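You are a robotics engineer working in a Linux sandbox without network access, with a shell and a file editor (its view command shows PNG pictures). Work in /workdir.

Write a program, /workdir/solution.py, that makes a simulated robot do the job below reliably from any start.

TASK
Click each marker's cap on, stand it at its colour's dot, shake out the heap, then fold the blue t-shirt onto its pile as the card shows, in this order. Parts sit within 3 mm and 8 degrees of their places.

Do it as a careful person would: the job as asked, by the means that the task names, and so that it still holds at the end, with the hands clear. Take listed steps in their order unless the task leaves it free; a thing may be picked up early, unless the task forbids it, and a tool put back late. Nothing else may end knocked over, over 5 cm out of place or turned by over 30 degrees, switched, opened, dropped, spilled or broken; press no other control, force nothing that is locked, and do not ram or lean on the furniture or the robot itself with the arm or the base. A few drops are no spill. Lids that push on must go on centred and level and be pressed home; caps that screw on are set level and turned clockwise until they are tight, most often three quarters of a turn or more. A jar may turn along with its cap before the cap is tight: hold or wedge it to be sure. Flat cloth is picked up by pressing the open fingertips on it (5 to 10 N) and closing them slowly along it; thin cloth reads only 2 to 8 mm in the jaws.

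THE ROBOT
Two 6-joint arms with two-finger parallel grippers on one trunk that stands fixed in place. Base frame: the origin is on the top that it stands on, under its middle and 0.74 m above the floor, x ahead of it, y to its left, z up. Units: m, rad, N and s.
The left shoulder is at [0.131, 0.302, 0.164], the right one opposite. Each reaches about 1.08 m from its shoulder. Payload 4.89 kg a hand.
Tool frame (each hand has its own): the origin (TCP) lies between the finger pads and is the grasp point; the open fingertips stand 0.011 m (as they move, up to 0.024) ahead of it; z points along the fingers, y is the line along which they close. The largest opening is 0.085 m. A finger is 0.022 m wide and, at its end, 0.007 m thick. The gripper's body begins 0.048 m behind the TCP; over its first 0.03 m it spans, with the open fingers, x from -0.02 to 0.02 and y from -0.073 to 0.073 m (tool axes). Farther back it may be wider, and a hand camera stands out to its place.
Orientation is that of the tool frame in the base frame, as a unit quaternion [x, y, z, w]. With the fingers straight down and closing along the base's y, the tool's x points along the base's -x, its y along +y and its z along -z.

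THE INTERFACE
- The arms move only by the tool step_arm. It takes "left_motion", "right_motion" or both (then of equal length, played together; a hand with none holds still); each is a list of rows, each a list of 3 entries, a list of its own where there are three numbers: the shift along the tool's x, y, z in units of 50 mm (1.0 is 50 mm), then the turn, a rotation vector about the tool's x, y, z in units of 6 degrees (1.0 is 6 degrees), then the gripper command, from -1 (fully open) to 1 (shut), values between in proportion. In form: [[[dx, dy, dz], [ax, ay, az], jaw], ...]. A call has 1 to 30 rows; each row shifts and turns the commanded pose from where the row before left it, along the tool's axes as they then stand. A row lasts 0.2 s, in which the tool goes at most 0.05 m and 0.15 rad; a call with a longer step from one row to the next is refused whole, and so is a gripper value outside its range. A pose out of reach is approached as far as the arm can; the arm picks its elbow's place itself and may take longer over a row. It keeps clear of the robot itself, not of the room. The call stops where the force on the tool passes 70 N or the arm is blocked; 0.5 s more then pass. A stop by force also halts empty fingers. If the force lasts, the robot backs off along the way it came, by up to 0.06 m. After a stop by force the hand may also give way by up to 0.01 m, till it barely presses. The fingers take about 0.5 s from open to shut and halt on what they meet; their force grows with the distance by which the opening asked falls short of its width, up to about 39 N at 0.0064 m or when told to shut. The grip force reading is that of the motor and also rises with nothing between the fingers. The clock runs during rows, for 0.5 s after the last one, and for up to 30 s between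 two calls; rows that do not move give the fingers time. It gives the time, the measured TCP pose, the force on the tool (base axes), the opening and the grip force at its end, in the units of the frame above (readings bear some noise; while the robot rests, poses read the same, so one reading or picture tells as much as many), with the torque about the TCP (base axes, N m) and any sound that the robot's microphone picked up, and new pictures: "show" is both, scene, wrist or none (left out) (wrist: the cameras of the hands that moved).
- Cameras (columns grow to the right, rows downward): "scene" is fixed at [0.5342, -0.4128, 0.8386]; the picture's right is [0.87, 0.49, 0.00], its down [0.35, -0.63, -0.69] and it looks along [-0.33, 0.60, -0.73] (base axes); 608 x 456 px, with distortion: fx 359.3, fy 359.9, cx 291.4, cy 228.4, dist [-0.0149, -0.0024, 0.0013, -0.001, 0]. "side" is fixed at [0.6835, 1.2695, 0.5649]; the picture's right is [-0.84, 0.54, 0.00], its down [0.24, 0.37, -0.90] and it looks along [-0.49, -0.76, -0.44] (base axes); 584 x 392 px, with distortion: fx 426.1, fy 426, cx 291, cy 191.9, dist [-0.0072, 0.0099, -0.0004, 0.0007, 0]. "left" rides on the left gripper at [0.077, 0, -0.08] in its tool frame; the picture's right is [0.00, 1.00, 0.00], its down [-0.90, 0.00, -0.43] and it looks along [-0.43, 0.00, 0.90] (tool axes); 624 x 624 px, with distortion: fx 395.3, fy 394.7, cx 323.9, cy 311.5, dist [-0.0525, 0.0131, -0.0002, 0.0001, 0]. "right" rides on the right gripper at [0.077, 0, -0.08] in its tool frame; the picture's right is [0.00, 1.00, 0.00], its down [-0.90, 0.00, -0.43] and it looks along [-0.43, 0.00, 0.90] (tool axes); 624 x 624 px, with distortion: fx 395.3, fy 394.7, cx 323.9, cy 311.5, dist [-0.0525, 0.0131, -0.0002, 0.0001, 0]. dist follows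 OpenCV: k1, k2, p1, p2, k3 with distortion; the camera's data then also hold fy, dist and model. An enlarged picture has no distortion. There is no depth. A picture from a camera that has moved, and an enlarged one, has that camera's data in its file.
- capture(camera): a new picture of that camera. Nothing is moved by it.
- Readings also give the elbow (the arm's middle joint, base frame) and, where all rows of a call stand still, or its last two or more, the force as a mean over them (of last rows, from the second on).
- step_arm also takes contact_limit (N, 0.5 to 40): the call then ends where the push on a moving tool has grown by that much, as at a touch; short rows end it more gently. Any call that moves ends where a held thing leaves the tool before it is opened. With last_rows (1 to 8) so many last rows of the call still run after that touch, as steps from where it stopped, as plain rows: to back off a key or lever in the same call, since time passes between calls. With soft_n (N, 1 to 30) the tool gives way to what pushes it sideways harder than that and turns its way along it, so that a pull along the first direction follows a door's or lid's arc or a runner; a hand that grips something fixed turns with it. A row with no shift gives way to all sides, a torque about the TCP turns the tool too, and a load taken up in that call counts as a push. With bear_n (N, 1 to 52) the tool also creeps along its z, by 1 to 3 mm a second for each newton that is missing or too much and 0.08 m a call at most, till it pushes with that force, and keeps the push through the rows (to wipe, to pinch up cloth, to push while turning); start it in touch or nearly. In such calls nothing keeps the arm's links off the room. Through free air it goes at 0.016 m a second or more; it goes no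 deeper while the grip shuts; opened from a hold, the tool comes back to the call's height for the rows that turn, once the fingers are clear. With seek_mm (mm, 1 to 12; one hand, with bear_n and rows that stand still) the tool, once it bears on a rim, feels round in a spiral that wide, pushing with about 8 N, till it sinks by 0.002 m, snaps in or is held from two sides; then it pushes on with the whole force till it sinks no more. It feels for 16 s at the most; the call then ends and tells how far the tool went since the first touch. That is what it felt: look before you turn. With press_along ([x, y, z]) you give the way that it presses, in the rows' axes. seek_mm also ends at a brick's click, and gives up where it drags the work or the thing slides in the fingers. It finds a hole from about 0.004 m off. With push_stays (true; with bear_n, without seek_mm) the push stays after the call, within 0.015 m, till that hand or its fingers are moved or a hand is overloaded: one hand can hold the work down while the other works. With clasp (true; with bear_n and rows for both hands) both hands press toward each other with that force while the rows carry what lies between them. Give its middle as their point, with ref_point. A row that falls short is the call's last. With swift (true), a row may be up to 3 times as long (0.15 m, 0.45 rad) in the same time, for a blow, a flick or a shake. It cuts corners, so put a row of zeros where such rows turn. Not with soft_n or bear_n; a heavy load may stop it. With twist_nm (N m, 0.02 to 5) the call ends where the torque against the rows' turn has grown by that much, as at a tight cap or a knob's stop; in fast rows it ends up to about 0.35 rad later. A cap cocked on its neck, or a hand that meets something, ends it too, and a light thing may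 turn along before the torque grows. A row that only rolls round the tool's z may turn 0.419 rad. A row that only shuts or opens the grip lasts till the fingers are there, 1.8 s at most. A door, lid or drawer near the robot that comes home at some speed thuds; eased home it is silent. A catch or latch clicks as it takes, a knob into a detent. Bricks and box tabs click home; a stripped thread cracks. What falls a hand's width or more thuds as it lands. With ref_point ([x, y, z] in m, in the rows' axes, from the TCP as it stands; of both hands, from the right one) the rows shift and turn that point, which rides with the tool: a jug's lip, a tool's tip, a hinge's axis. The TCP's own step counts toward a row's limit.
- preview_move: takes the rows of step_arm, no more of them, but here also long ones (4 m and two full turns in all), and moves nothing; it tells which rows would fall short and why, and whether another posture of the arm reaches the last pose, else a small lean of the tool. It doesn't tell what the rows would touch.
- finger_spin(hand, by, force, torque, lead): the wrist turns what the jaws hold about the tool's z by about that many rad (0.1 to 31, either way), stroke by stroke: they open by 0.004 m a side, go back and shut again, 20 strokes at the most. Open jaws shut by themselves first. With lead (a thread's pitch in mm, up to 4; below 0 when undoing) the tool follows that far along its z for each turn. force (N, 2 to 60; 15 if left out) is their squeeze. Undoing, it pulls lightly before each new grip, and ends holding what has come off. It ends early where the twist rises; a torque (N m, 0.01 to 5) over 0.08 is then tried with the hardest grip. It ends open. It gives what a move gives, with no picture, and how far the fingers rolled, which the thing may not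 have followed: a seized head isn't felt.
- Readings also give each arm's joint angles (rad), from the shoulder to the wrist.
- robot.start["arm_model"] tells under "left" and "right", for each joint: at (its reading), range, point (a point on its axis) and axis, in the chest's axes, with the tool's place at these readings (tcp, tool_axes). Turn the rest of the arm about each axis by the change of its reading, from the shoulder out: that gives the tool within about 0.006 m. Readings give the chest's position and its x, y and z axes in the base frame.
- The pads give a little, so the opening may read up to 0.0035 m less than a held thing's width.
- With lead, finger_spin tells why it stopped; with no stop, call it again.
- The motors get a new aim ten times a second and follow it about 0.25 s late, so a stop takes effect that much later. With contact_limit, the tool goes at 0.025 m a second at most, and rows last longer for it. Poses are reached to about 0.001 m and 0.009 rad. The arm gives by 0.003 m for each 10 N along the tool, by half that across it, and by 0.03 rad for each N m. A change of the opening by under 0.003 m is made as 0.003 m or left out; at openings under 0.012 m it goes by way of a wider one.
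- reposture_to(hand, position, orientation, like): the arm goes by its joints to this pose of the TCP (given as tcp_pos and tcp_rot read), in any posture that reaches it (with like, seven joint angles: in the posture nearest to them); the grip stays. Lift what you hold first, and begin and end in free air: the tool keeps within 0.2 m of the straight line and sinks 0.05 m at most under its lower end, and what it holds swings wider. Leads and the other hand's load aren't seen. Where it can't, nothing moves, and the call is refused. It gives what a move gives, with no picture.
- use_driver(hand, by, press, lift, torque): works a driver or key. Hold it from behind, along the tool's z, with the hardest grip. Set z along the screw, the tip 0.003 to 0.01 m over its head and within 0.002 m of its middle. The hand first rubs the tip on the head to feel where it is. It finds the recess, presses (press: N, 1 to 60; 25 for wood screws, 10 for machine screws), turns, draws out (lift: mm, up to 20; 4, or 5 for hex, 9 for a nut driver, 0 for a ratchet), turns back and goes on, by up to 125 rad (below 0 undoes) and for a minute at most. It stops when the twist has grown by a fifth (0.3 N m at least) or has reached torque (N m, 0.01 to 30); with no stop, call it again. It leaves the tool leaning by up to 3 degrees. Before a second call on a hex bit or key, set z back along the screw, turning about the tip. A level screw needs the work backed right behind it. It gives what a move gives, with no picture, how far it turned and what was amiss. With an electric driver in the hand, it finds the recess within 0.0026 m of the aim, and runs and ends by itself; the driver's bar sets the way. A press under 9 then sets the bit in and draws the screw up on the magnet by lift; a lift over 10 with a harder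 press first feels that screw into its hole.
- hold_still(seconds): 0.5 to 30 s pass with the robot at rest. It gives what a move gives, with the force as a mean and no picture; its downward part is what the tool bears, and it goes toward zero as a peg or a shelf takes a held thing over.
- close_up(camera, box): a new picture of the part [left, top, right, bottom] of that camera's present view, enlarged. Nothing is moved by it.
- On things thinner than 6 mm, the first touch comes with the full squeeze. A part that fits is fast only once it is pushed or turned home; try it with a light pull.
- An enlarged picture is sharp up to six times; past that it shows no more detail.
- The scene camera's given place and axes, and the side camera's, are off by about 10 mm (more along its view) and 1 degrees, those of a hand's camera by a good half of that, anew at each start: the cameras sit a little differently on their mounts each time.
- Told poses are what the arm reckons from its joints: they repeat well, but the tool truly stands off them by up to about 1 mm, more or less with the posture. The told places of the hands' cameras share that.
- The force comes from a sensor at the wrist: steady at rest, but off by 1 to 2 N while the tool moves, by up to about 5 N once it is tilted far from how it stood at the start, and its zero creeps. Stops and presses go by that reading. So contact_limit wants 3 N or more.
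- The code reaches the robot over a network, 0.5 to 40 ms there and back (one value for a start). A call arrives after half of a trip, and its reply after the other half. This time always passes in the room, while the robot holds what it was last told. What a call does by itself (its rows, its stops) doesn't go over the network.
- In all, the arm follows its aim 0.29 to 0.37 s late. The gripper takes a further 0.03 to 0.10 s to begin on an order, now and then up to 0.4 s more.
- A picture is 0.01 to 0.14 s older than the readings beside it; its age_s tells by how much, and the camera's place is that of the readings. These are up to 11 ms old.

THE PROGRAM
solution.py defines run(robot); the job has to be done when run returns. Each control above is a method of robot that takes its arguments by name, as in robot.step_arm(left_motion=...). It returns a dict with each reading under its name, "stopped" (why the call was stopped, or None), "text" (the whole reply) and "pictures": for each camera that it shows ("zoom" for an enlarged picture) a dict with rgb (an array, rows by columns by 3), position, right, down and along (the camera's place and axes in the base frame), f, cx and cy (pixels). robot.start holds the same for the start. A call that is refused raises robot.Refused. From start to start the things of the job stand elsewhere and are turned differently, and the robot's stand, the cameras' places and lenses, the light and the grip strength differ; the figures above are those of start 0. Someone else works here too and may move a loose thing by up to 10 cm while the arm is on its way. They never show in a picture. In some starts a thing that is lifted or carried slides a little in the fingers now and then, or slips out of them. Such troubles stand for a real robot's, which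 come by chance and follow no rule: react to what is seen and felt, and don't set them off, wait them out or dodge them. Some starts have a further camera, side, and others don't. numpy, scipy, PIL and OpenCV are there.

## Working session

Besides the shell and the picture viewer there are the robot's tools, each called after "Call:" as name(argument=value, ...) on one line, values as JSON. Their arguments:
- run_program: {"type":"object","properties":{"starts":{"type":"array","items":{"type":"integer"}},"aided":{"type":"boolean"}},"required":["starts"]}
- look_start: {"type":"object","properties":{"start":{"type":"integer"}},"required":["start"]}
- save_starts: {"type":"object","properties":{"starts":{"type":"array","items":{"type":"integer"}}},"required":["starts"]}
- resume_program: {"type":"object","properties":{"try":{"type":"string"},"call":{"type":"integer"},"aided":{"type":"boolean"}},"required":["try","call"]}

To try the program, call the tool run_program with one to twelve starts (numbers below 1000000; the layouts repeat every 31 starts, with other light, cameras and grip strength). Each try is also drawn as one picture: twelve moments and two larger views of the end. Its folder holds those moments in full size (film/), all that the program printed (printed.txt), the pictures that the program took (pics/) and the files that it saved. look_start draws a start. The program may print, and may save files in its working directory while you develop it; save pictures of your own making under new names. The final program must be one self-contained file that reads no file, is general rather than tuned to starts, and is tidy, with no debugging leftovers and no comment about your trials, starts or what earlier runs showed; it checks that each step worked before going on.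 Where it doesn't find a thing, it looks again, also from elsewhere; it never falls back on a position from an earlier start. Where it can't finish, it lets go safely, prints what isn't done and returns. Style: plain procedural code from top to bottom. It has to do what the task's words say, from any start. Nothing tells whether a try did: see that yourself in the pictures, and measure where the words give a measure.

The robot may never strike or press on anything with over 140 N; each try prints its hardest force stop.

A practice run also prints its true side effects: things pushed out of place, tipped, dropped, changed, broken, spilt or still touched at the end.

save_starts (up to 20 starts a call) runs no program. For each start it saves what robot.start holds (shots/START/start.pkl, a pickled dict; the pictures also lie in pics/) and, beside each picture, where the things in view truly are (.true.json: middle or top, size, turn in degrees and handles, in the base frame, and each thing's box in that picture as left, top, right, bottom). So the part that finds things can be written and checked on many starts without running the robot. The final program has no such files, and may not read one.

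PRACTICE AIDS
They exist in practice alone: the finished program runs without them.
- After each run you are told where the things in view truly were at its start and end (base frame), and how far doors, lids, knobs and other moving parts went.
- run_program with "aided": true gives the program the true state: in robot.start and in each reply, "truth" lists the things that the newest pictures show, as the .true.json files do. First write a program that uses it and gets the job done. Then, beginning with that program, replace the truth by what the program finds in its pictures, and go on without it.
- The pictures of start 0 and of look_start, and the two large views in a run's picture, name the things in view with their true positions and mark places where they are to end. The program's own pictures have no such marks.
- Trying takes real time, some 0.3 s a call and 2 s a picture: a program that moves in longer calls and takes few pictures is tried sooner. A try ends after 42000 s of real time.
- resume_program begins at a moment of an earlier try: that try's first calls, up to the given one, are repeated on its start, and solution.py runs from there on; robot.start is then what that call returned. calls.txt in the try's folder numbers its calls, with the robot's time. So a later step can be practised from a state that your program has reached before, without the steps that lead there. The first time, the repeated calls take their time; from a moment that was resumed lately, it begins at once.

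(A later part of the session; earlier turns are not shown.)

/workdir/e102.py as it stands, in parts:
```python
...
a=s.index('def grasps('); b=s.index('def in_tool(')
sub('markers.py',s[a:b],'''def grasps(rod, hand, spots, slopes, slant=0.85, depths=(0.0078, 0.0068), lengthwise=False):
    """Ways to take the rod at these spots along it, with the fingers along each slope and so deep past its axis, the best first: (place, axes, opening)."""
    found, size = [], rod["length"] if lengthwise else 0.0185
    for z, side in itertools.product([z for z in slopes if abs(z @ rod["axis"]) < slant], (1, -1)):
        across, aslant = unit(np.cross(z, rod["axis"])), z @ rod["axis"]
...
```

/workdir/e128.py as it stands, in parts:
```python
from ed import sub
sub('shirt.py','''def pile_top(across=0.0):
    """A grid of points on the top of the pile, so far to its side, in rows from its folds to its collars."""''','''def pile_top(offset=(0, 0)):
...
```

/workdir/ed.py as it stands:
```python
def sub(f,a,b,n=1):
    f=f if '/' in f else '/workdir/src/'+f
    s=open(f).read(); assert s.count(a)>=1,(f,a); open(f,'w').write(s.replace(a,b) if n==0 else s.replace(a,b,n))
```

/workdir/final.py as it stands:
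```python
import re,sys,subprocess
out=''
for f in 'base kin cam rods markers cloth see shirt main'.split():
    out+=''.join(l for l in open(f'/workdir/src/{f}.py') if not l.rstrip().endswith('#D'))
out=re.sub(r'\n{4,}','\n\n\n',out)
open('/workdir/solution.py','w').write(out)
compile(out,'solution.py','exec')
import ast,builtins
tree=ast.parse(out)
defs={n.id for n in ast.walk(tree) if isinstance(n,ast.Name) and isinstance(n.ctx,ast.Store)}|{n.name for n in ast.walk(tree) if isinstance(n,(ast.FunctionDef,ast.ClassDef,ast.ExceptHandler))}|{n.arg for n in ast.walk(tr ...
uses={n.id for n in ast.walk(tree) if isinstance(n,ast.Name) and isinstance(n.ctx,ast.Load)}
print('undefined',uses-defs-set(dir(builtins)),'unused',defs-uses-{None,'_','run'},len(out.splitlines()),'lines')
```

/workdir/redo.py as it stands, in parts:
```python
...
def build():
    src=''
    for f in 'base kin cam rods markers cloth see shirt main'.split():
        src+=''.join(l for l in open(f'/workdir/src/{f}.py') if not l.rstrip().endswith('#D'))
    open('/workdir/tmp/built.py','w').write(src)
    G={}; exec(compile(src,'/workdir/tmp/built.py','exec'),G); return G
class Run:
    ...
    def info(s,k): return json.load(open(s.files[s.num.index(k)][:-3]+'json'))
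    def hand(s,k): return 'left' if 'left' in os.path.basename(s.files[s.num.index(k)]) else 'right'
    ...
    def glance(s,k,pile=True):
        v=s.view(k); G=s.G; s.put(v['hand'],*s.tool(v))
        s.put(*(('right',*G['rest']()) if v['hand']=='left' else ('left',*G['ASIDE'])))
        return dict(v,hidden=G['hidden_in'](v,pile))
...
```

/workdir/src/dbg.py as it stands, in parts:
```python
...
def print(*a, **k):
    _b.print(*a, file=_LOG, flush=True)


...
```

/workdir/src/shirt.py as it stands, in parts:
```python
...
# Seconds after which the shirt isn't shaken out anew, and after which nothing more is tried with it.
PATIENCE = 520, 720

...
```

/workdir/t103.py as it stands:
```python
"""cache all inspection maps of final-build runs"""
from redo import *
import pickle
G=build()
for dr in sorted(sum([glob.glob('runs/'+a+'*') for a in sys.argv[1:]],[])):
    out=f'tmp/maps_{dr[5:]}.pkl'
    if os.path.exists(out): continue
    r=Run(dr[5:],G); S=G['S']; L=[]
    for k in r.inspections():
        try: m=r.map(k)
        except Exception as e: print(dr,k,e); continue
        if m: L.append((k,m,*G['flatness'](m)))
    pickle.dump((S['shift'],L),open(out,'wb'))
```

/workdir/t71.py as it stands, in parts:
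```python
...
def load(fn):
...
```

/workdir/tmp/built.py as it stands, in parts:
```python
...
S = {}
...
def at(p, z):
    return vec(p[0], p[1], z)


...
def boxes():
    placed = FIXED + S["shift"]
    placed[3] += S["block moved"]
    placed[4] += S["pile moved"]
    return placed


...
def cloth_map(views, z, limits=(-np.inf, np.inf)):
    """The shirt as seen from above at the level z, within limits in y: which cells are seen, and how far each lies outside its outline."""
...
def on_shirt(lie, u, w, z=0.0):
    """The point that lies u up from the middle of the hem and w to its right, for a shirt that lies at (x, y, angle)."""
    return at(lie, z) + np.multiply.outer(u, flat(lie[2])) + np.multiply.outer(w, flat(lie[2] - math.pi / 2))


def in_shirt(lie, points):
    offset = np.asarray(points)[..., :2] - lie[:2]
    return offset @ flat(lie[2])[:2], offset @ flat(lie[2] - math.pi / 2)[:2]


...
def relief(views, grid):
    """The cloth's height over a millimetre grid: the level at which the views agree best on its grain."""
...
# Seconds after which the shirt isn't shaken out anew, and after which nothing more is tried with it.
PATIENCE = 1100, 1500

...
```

```bash
cd /workdir && cat t105.py; cat t125.py; timeout 280 python t103.py 098 >/dev/null 2>&1; W=320 N=4 timeout 200 python t105.py 098 2>&1 | tail -40
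```

```text
"""every try at the pile: strip, collar view, result"""
import sys,os,cv2,numpy as np,pickle
from redo import *
np.set_printoptions(precision=3,suppress=True,linewidth=200)
G=build(); ims=[]; W=int(os.environ.get('W',320))
for dr in sorted(sum([glob.glob('runs/'+a+'*') for a in sys.argv[1:]],[])):
    r=Run(dr[5:],G); S=G['S']; sh=S['shift']; L=pickle.load(open(f'tmp/maps_{dr[5:]}.pkl','rb'))[1]; ks=[x[0] for x in L]
    tops=[k for k in r.num if k and r.hand(k)=='right' and np.linalg.norm(np.array(r.info(k)['position'])-sh-[0.37,0.05,0.45])<0.11 and abs(r.info(k)['position'][2]-0.447)<0.01]
    for a,b in zip(tops,tops[1:]):
        if any(a<k<b for k in ks) or a<min(ks): continue
        m0=G['cloth_map']([r.glance(a,False)],0.047,(-np.inf,G['boxes']()[0,1,1]+0.03))
        (x,y),size,angle=cv2.minAreaRect((m0['points']*1000).astype(np.float32)); pile=np.array([x/1000,y/1000,(135+(angle+45)%90)*np.pi/180])
        v=r.glance(b,False); m=G['cloth_map']([v],0.062,(-np.inf,G['boxes']()[0,1,1]+0.03)); u,w=G['in_shirt'](pile,m['points'])
        grid=G['on_shirt'](pile,*np.mgrid[0.16:-0.16:-0.001,-0.16:0.16:0.001])
        im=cv2.resize(G['warp'](v,grid+[0,0,0.062])[:,:,::-1],(W,W)); im=cv2.convertScaleAbs(im,alpha=170/np.median(im[W//3:-W//3,W//3:-W//3,0]))
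        k=W/320; cv2.rectangle(im,(int((160-107.5)*k),int((160-122)*k)),(int((160+107.5)*k),int((160+122)*k)),(0,255,255),1); cv2.line(im,(W//2,0),(W//2,40),(0,255,255),1)
        ms=[x for x in L if x[0]<a][-1][1]; (x,y),size,angle=cv2.minAreaRect((ms['points']*1000).astype(np.float32)); lie=np.array([x/1000,y/1000,(45+(angle+45)%90)*np.pi/180])
        q=((G['on_shirt'](lie,*np.meshgrid(np.linspace(0.27,-0.27,W),np.linspace(-0.135,0.135,W//2),indexing='ij'))[...,:2]-G['CORNER'])/0.002).astype(np.float32)
        st=cv2.remap(ms['rgb'],q[...,1],q[...,0],cv2.INTER_CUBIC)[:,:,::-1].copy(); st=cv2.convertScaleAbs(st,alpha=190/np.median(st[60:-60,50:-50,0]))
        cv2.putText(im,dr[5:]+f' {b}',(3,14),0,0.5,(0,255,255),1); ims.append(np.hstack([st,im]))
        pr=G['find_print'](m)
        print(dr[5:],b,np.array([u.min(),u.max(),w.min(),w.max()]),pr is not None and np.subtract(G['in_shirt'](pile,pr),G['in_shirt'](pile,G['find_print'](m0))))
n=int(os.environ.get('N',4)); ims+=[np.zeros_like(ims[0])]*(-len(ims)%n)
cv2.imwrite('tmp/a.png',np.vstack([np.hstack(ims[i:i+n]) for i in range(0,len(ims),n)]))
"""relief of every pile check in final-build runs"""
from redo import *
import pickle
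np.set_printoptions(precision=3,suppress=True,linewidth=200)
G=build(); globals().update({k:v for k,v in G.items() if k[0]!='_'}); ims=[]
for a in sys.argv[2:]:
    name,b=a.split(':'); r=Run(name,G); i=r.num.index(int(b))+1; pile=np.r_[(PILE+S['shift'])[:2],np.pi]
    while i+2<len(r.num) and all(r.hand(k)=='right' and abs(np.linalg.norm(np.array(r.info(k)['position'])-at(pile,0.06))-0.33)<0.012 for k in r.num[i:i+3]):
        views=[r.glance(k,False) for k in r.num[i:i+3]]
        grid=on_shirt(pile,*np.mgrid[-0.10:0.12:0.001,-0.09:0.09:0.001]); h=relief(views,grid); level=np.median(h)
        print(name,r.num[i],f'level {level:.3f} max {h.max()-level:.3f} at',np.array(np.unravel_index(h.argmax(),h.shape)),f'low {np.percentile(h[:-25],3):.3f} collar {h[180:200,60:-60].mean()-level:.4f} {h[180:205,15:-15].max()-level:.4f} {np.percentile(h[180:205,15:-15],85)-level:.4f} {(h[185:205,15:-15].max(0)-h[160:170,15:-15].mean(0)).max():.4f}',flush=True)
        pic=warp(views[1],grid+h[...,None]*Z)[::-1,:,::-1]; hm=cv2.applyColorMap(np.clip((h-0.055)/0.04*255,0,255).astype(np.uint8),cv2.COLORMAP_JET)[::-1]
        im=np.hstack([pic,hm]).copy(); cv2.putText(im,f'{name[9:]} {r.num[i]}',(3,190),0,0.5,(0,255,255),1); ims.append(im); i+=3
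pickle.dump(ims,open(f'tmp/ims{sys.argv[1]}.pkl','wb'))
098_start463 416 [-0.116  0.125 -0.105  0.102] [ 0.012 -0.004]
098_start464 397 [-0.123  0.128 -0.116  0.097] [ 0.011 -0.008]
098_start465 369 [-0.126  0.118 -0.104  0.1  ] [0.003 0.   ]
098_start466 431 [-0.121  0.119 -0.111  0.099] [ 0.008 -0.01 ]
098_start466 451 [-0.123  0.119 -0.106  0.104] [0.    0.001]
098_start467 396 [-0.121  0.123 -0.109  0.107] [ 0.014 -0.005]
098_start468 426 [-0.116  0.132 -0.111  0.095] [ 0.028 -0.009]
098_start469 500 [-0.126  0.124 -0.102  0.119] [ 0.007 -0.001]
098_start469 507 [-0.126  0.124 -0.112  0.11 ] [ 0.001 -0.001]
098_start469 513 [-0.126  0.125 -0.113  0.109] [ 0.001 -0.001]
098_start469 519 [-0.126  0.124 -0.116  0.106] [ 0.001 -0.003]
098_start470 412 [-0.127  0.125 -0.111  0.098] [ 0.01  -0.016]
098_start471 499 [-0.121  0.11  -0.104  0.101] [ 0.005 -0.011]
098_start472 563 [-0.126  0.122 -0.114  0.101] [0.005 0.002]
098_start472 569 [-0.125  0.125 -0.102  0.107] [ 0.001 -0.001]
098_start472 589 [-0.126  0.124 -0.104  0.104] [ 0. -0.]
```

View /workdir/tmp/a.png

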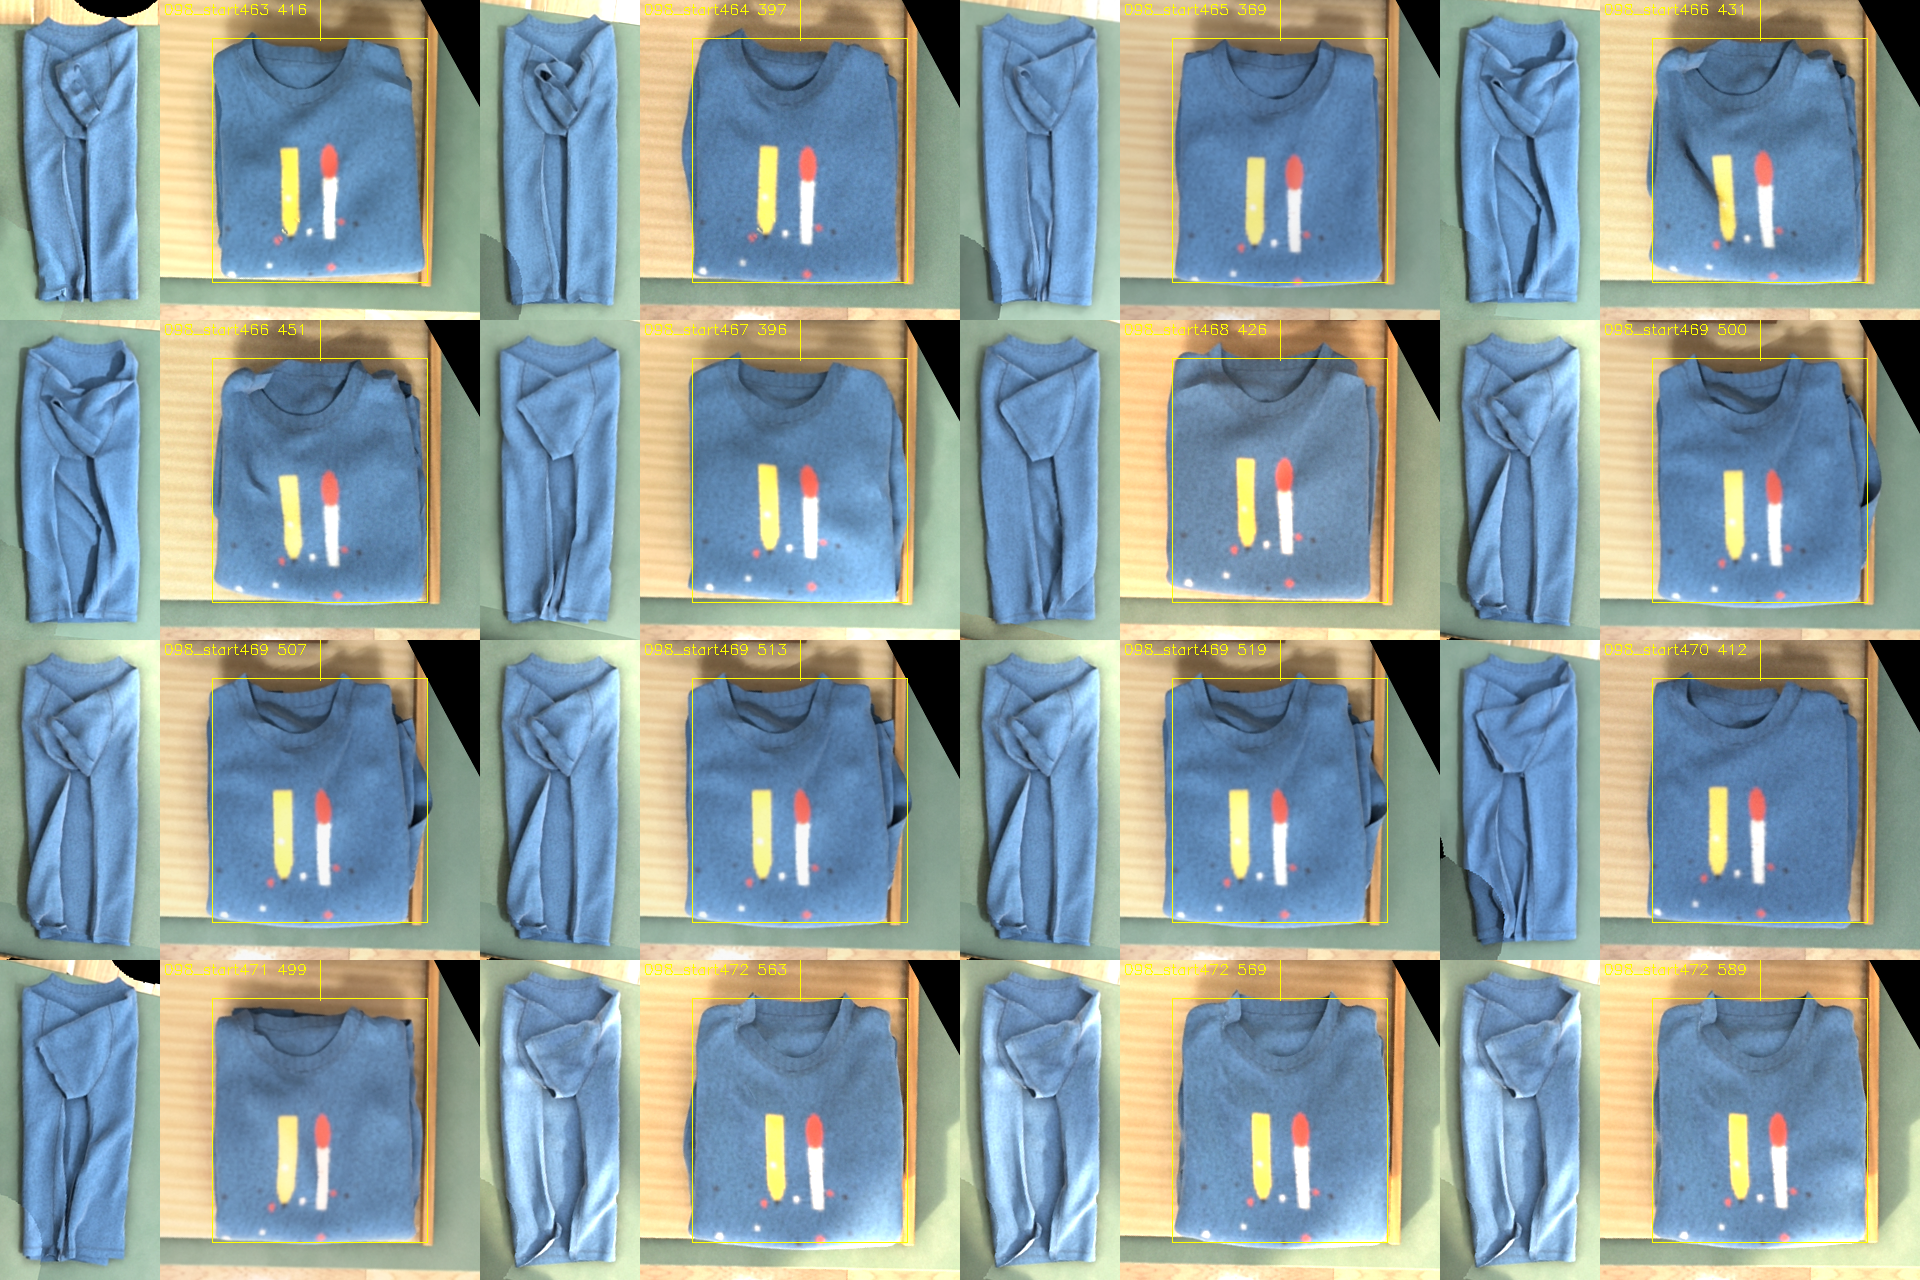

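```bash
cd /workdir && cat > t135.py <<'EOF'
from redo import *
import pickle
np.set_printoptions(precision=0,suppress=True,linewidth=200)
G=build(); globals().update({k:v for k,v in G.items() if k[0]!='_'})
for st in sys.argv[1:]:
    name=f'098_start{st}'; r=Run(name,G); sh=S['shift']; ks=[x[0] for x in pickle.load(open(f'tmp/maps_{name}.pkl','rb'))[1]]
    tops=[k for k in r.num if k>max(ks) and r.hand(k)=='right' and np.linalg.norm(np.array(r.info(k)['position'])-sh-[0.37,0.05,0.45])<0.11 and abs(r.info(k)['position'][2]-0.447)<0.01]
    lim=(-np.inf,boxes()[0,1,1]+0.03); m0=cloth_map([r.glance(tops[0],False)],0.047,lim)
    (x,y),size,angle=cv2.minAreaRect((m0['points']*1000).astype(np.float32)); pile=np.array([x/1000,y/1000,(135+(angle+45)%90)*np.pi/180])
    m=cloth_map([r.glance(tops[-1],False)],0.062,lim); u,w=in_shirt(pile,m['points']); u0,w0=in_shirt(pile,m0['points'])
    edges=1000*np.array([u.min()-u0.min(),u.max()-u0.max(),w.min()-w0.min(),w.max()-w0.max()])
    out=[1000*(max(e)-np.median(e)) for a,b,h in[(w,u,.1),(-w,u,.1),(u,w,.08),(-u,w,.08)] for e in [[a[abs(b-t)<0.003].max() for t in np.arange(-h,h,0.005)]]]
    ster=[k for k in r.num if k>tops[0] and r.hand(k)=='right' and abs(np.linalg.norm(np.array(r.info(k)['position'])-at(pile,0.06))-0.33)<0.006]
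    ster=[ster[i:i+3] for i in range(0,len(ster)-2,3)][-1]
    h=relief([r.glance(k,False) for k in ster],on_shirt(pile,*np.mgrid[-0.10:0.10:0.001,-0.08:0.075:0.001]))
    print(st,'edges off',edges,'size off',1000*np.array([np.ptp(u)-np.ptp(u0),np.ptp(w)-np.ptp(w0)]),'sticks out',np.array(out),f'stands up {1000*(h.max()-np.median(h)):.0f}',flush=True)
EOF
(python t135.py 463 464 465 466 467 & python t135.py 468 469 470 471 472; wait) | sort
```

```text
463 edges off [-2. 11. -3.  0.] size off [13.  4.] sticks out [ 7.  3. 12.  2.] stands up 10
464 edges off [ -9.  14. -15.  -4.] size off [23. 11.] sticks out [ 3.  7. 16.  1.] stands up 9
465 edges off [-12.   4.  -1.  -2.] size off [15. -1.] sticks out [ 4.  4. 10.  2.] stands up 11
466 edges off [-10.   6. -10.  -2.] size off [16.  8.] sticks out [2. 5. 4. 2.] stands up 13
467 edges off [-8. 10. -8.  5.] size off [18. 13.] sticks out [ 7.  2. 14.  2.] stands up 10
468 edges off [ -4.  20. -11.  -5.] size off [24.  6.] sticks out [ 4.  2. 10.  2.] stands up 10
469 edges off [-12.  10.  -2.  17.] size off [22. 19.] sticks out [15.  3. 11.  2.] stands up 12
470 edges off [-14.  12. -10.  -4.] size off [26.  5.] sticks out [ 3.  3. 15.  3.] stands up 11
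471 edges off [-7. -4. -2. -1.] size off [3. 1.] sticks out [7. 1. 4. 3.] stands up 12
472 edges off [-15.  12.  -7.   2.] size off [27.  8.] sticks out [3. 5. 8. 5.] stands up 15
```

```bash
cd /workdir && awk '{printf "%s:%.1f%s ", $1, $2-p, ($4=="capture"?"c":""); p=$2; if(NF>4) print $0}' runs/098_start471/calls.txt | cut -c1-2600; echo; ls runs/098_start471 runs/098_start471/film; ls runs/098_start471/pics | grep png | head -75 | tr '\n' ' '
```

```text
1:1.5 2:1.4 3:0.0c 4:2.1 5:0.1c 6:1.6 7:0.0c 8:2.4 9:0.0c 10:2.6 11:0.1c 12:3.0 13:3.6 14:0.0c 15:1.7 16:0.0c 17:2.2 18:0.1c 19:2.2 20:0.0c 21:3.5 22:3.8 23:1.6 24:0.0c 25:2.5 26:0.1c 27:2.8 28:0.1c 29:3.8 30:0.1c 31:10.1 32:5.5 33:0.1c 34:1.3 35:1.8 36:1.0 37:1.4 38:0.0c 39:4.7 40:6.0 41:0.1c 42:2.1 43:1.8 44:1.0 45:1.4 46:5.3 47:3.4 48:3.3 49:0.8 50:0.8 51:0.8 52:0.9 53:0.8 54:0.8 55:0.8 56:1.0 57:0.8 58:3.7 59:4.7 60:2.0 61:1.0 62:1.0 63:4.1 64:2.0 65:10.6 66:0.0c 67:1.3 68:1.8 69:1.4 70:1.5 71:3.8 72:1.4 73:0.8 74:2.1 75:2.1 76:0.0c 77:2.0 78:0.0c 79:2.1 80:0.0c 81:3.0 82:0.1c 83:6.5 84:0.0c 85:2.1 86:0.0c 87:3.9 88:3.3 89:0.1c 90:1.5 91:1.8 92:1.0 93:1.4 94:0.0c 95:2.7 96:4.5 97:0.0c 98:1.3 99:1.9 100:1.0 101:1.4 102:5.2 103:3.5 104:3.3 105:0.8 106:0.8 107:0.8 108:0.8 109:0.9 110:0.9 111:1.0 112:0.8 113:3.7 114:4.7 115:2.3 116:1.0 117:1.1 118:3.9 119:1.5 120:3.5 121:0.0c 122:1.3 123:2.0 124:1.5 125:0.8 126:2.6 127:1.4 128:0.8 129:2.0 130:2.2 131:0.1c 132:1.6 133:0.0c 134:2.7 135:0.0c 136:4.5 137:0.0c 138:5.9 139:0.0c 140:2.1 141:0.0c 142:3.4 143:3.4 144:0.0c 145:1.3 146:2.0 147:1.4 148:0.8 149:2.6 150:0.8 151:1.9 152:2.0 153:2.2 154:0.0c 155:1.8 156:0.1c 157:2.4 158:0.1c 159:3.8 160:0.0c 161:5.7 162:0.0c 163:2.2 164:0.0c 165:3.1 166:3.3 167:0.0c 168:1.3 169:2.1 170:1.0 171:2.3 172:0.0c 173:2.6 174:5.5 175:0.0c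 176:1.4 177:1.8 178:1.0 179:1.4 180:3.1 181:2.2 182:3.6 183:0.8 184:0.9 185:0.8 186:0.8 187:0.8 188:0.8 189:1.0 190:0.8 191:2.3 192:3.0 193:2.2 194:1.0 195:1.0 196:5.7 197:1.0 198:5.8 199:0.0c 200:1.3 201:1.9 202:1.0 203:1.4 204:0.0c 205:5.1 206:4.8 207:0.0c 208:2.2 209:1.8 210:1.0 211:1.4 212:3.3 213:4.0 214:3.7 215:0.8 216:0.8 217:0.8 218:0.8 219:0.8 220:1.0 221:0.8 222:4.3 223:2.9 224:2.0 225:1.0 226:1.0 227:3.8 228:4.9 229:3.9 230:0.0c 231:1.3 232:1.8 233:1.0 234:1.4 235:1.0 236:4.7 237:0.0c 238:1.8 239:3.3 240:1.0 241:1.6 242:1.3 243:0.0c 244:0.8 245:4.7 246:0.0c 247:1.3 248:1.8 249:1.0 250:1.4 251:1.0 252:4.3 253:0.0c 254:2.0 255:1.8 256:2.6 257:0.8 258:1.7 259:1.7 260:0.0c 261:0.8 262:4.6 263:0.1c 264:1.3 265:1.8 266:1.0 267:2.2 268:1.0 269:4.1 270:0.0c 271:1.8 272:3.4 273:1.0 274:1.6 275:1.6 276:0.0c 277:0.9 278:4.5 279:0.0c 280:1.3 281:1.8 282:1.0 283:1.5 284:1.0 285:4.0 286:0.0c 287:1.9 288:3.2 289:1.0 290:1.8 291:1.6 292:0.1c 293:2.4 294:0.0c 295:3.2 296:0.0c 297:1.2 298:4.1 299:1.4 300:1.2 301:1.2 302:2.2 303:6.6 304:2.9 305:3.9 306:0.0c 307:4.4 308:2.6 309:0.0c 310:7.2 311:2.2 312:1.4 313:1.2 314:1.2 315:2.0 316:5.1 317:2.7 318:1.8 319:6.6 320:1.8 321:6.7 322:0.8 323:3.1 324:0.0c 325:3.9 326:2.5 327:0.0c 328:7.2 329:2.2 330:1.2 33

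runs/098_start471:
calls.txt
film
film.png
pics
printed.txt
solution.py

runs/098_start471/film:
00_0s.png
01_39s.png
02_75s.png
03_111s.png
04_169s.png
05_241s.png
06_304s.png
07_420s.png
08_581s.png
09_770s.png
10_860s.png
11_970s.png
000_left.png 000_right.png 000_scene.png 000_side.png 003_right.png 006_right.png 008_right.png 010_right.png 013_right.png 017_left.png 019_left.png 021_left.png 024_left.png 029_right.png 031_right.png 034_right.png 036_right.png 041_right.png 047_right.png 051_left.png 084_right.png 095_right.png 098_right.png 100_right.png 102_right.png 105_right.png 107_right.png 111_right.png 116_right.png 120_left.png 148_right.png 159_right.png 161_right.png 163_right.png 165_right.png 168_right.png 170_right.png 173_right.png 184_right.png 186_right.png 189_right.png 191_right.png 193_right.png 195_right.png 199_right.png 204_right.png 207_left.png 234_right.png 239_right.png 243_left.png 268_right.png 275_right.png 282_right.png 285_right.png 292_right.png 300_right.png 303_right.png 310_right.png 317_right.png 320_right.png 327_right.png 334_right.png 336_right.png 338_left.png 349_right.png 352_right.png 368_left.png 371_right.png 384_left.png 388_right.png 406_left.png 409_right.png 422_left.png 425_right.png 438_left.png 
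```

View /workdir/runs/098_start471/film.png

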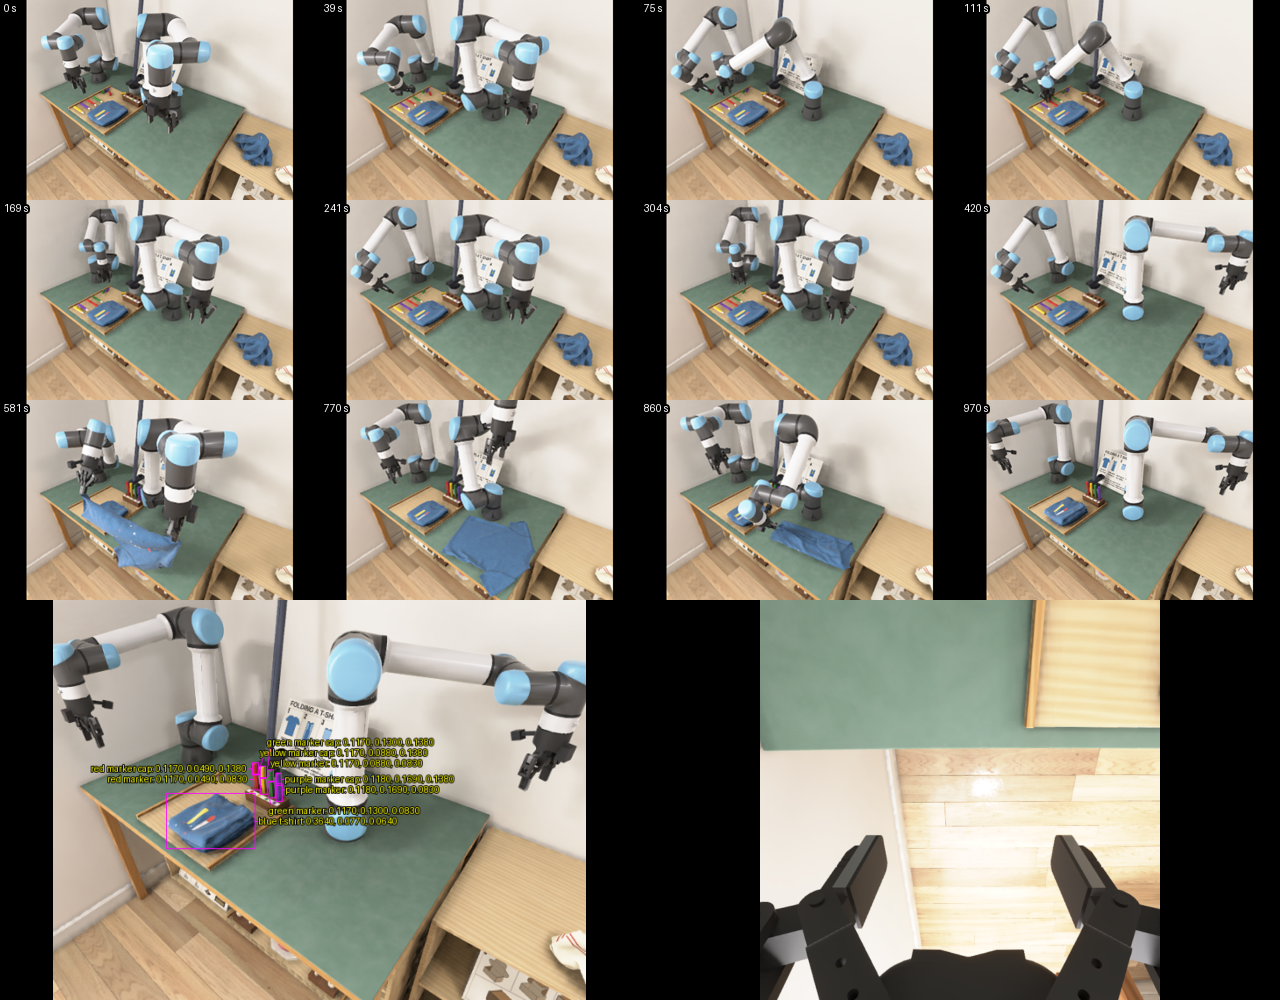

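```bash
cd /workdir && python - <<'EOF'
import sys; sys.path.insert(0,'/workdir')
from ed import sub
sub('shirt.py','PATIENCE = 520, 720','PATIENCE = 1100, 1500')
EOF
python final.py && diff tmp/final_098.py solution.py; grep -l "Not done" runs/098_start*/printed.txt; echo "--- comments"; grep -nE "#" solution.py | cut -c1-170; echo "--- prints, files, imports"; grep -nE "print\(|[^_a-z]open\(|truth|pickle|^import|^from" solution.py | grep -v find_print | cut -c1-150; python -c "
import importlib.util
s=importlib.util.spec_from_file_location('s','solution.py'); m=importlib.util.module_from_spec(s); s.loader.exec_module(m); print('loads', callable(m.run))"
```

```text
undefined set() unused set() 1925 lines
1400c1400
< PATIENCE = 520, 720
---
> PATIENCE = 1100, 1500
--- comments
162:# For each part of an arm, from the shoulder to the fingers: its count of spheres, their radius, and the radius that the robot itself keeps clear.
1397:# The way of the hands that lay the folded shirt down: toward the collars from the pile's middle, and above the pile's top.
1399:# Seconds after which the shirt isn't shaken out anew, and after which nothing more is tried with it.
1729:    # A collar that lies off the line stays mostly off it while the strip is drawn on.
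1752:    # The trailing fingers close in at the end of the stroke, which rolls the collar's edge out fully.
1854:        # Hung by its inner sleeve, the shirt comes to lie with the loose half of its hem underneath, out of the fingers' way.
--- prints, files, imports
1:import itertools
2:import math
3:import numpy as np
4:import cv2
5:from scipy import ndimage
6:from scipy.optimize import least_squares
7:from scipy.spatial.transform import Rotation as Rot
30:        print(f"Setback: {trouble}.")
1888:            print(f"Setback: {trouble}.")
1922:        print(f"Not done: the {colour} marker doesn't stand capped at its dot.")
1924:        print("Not done: the blue t-shirt isn't folded onto its pile.")
loads True
```

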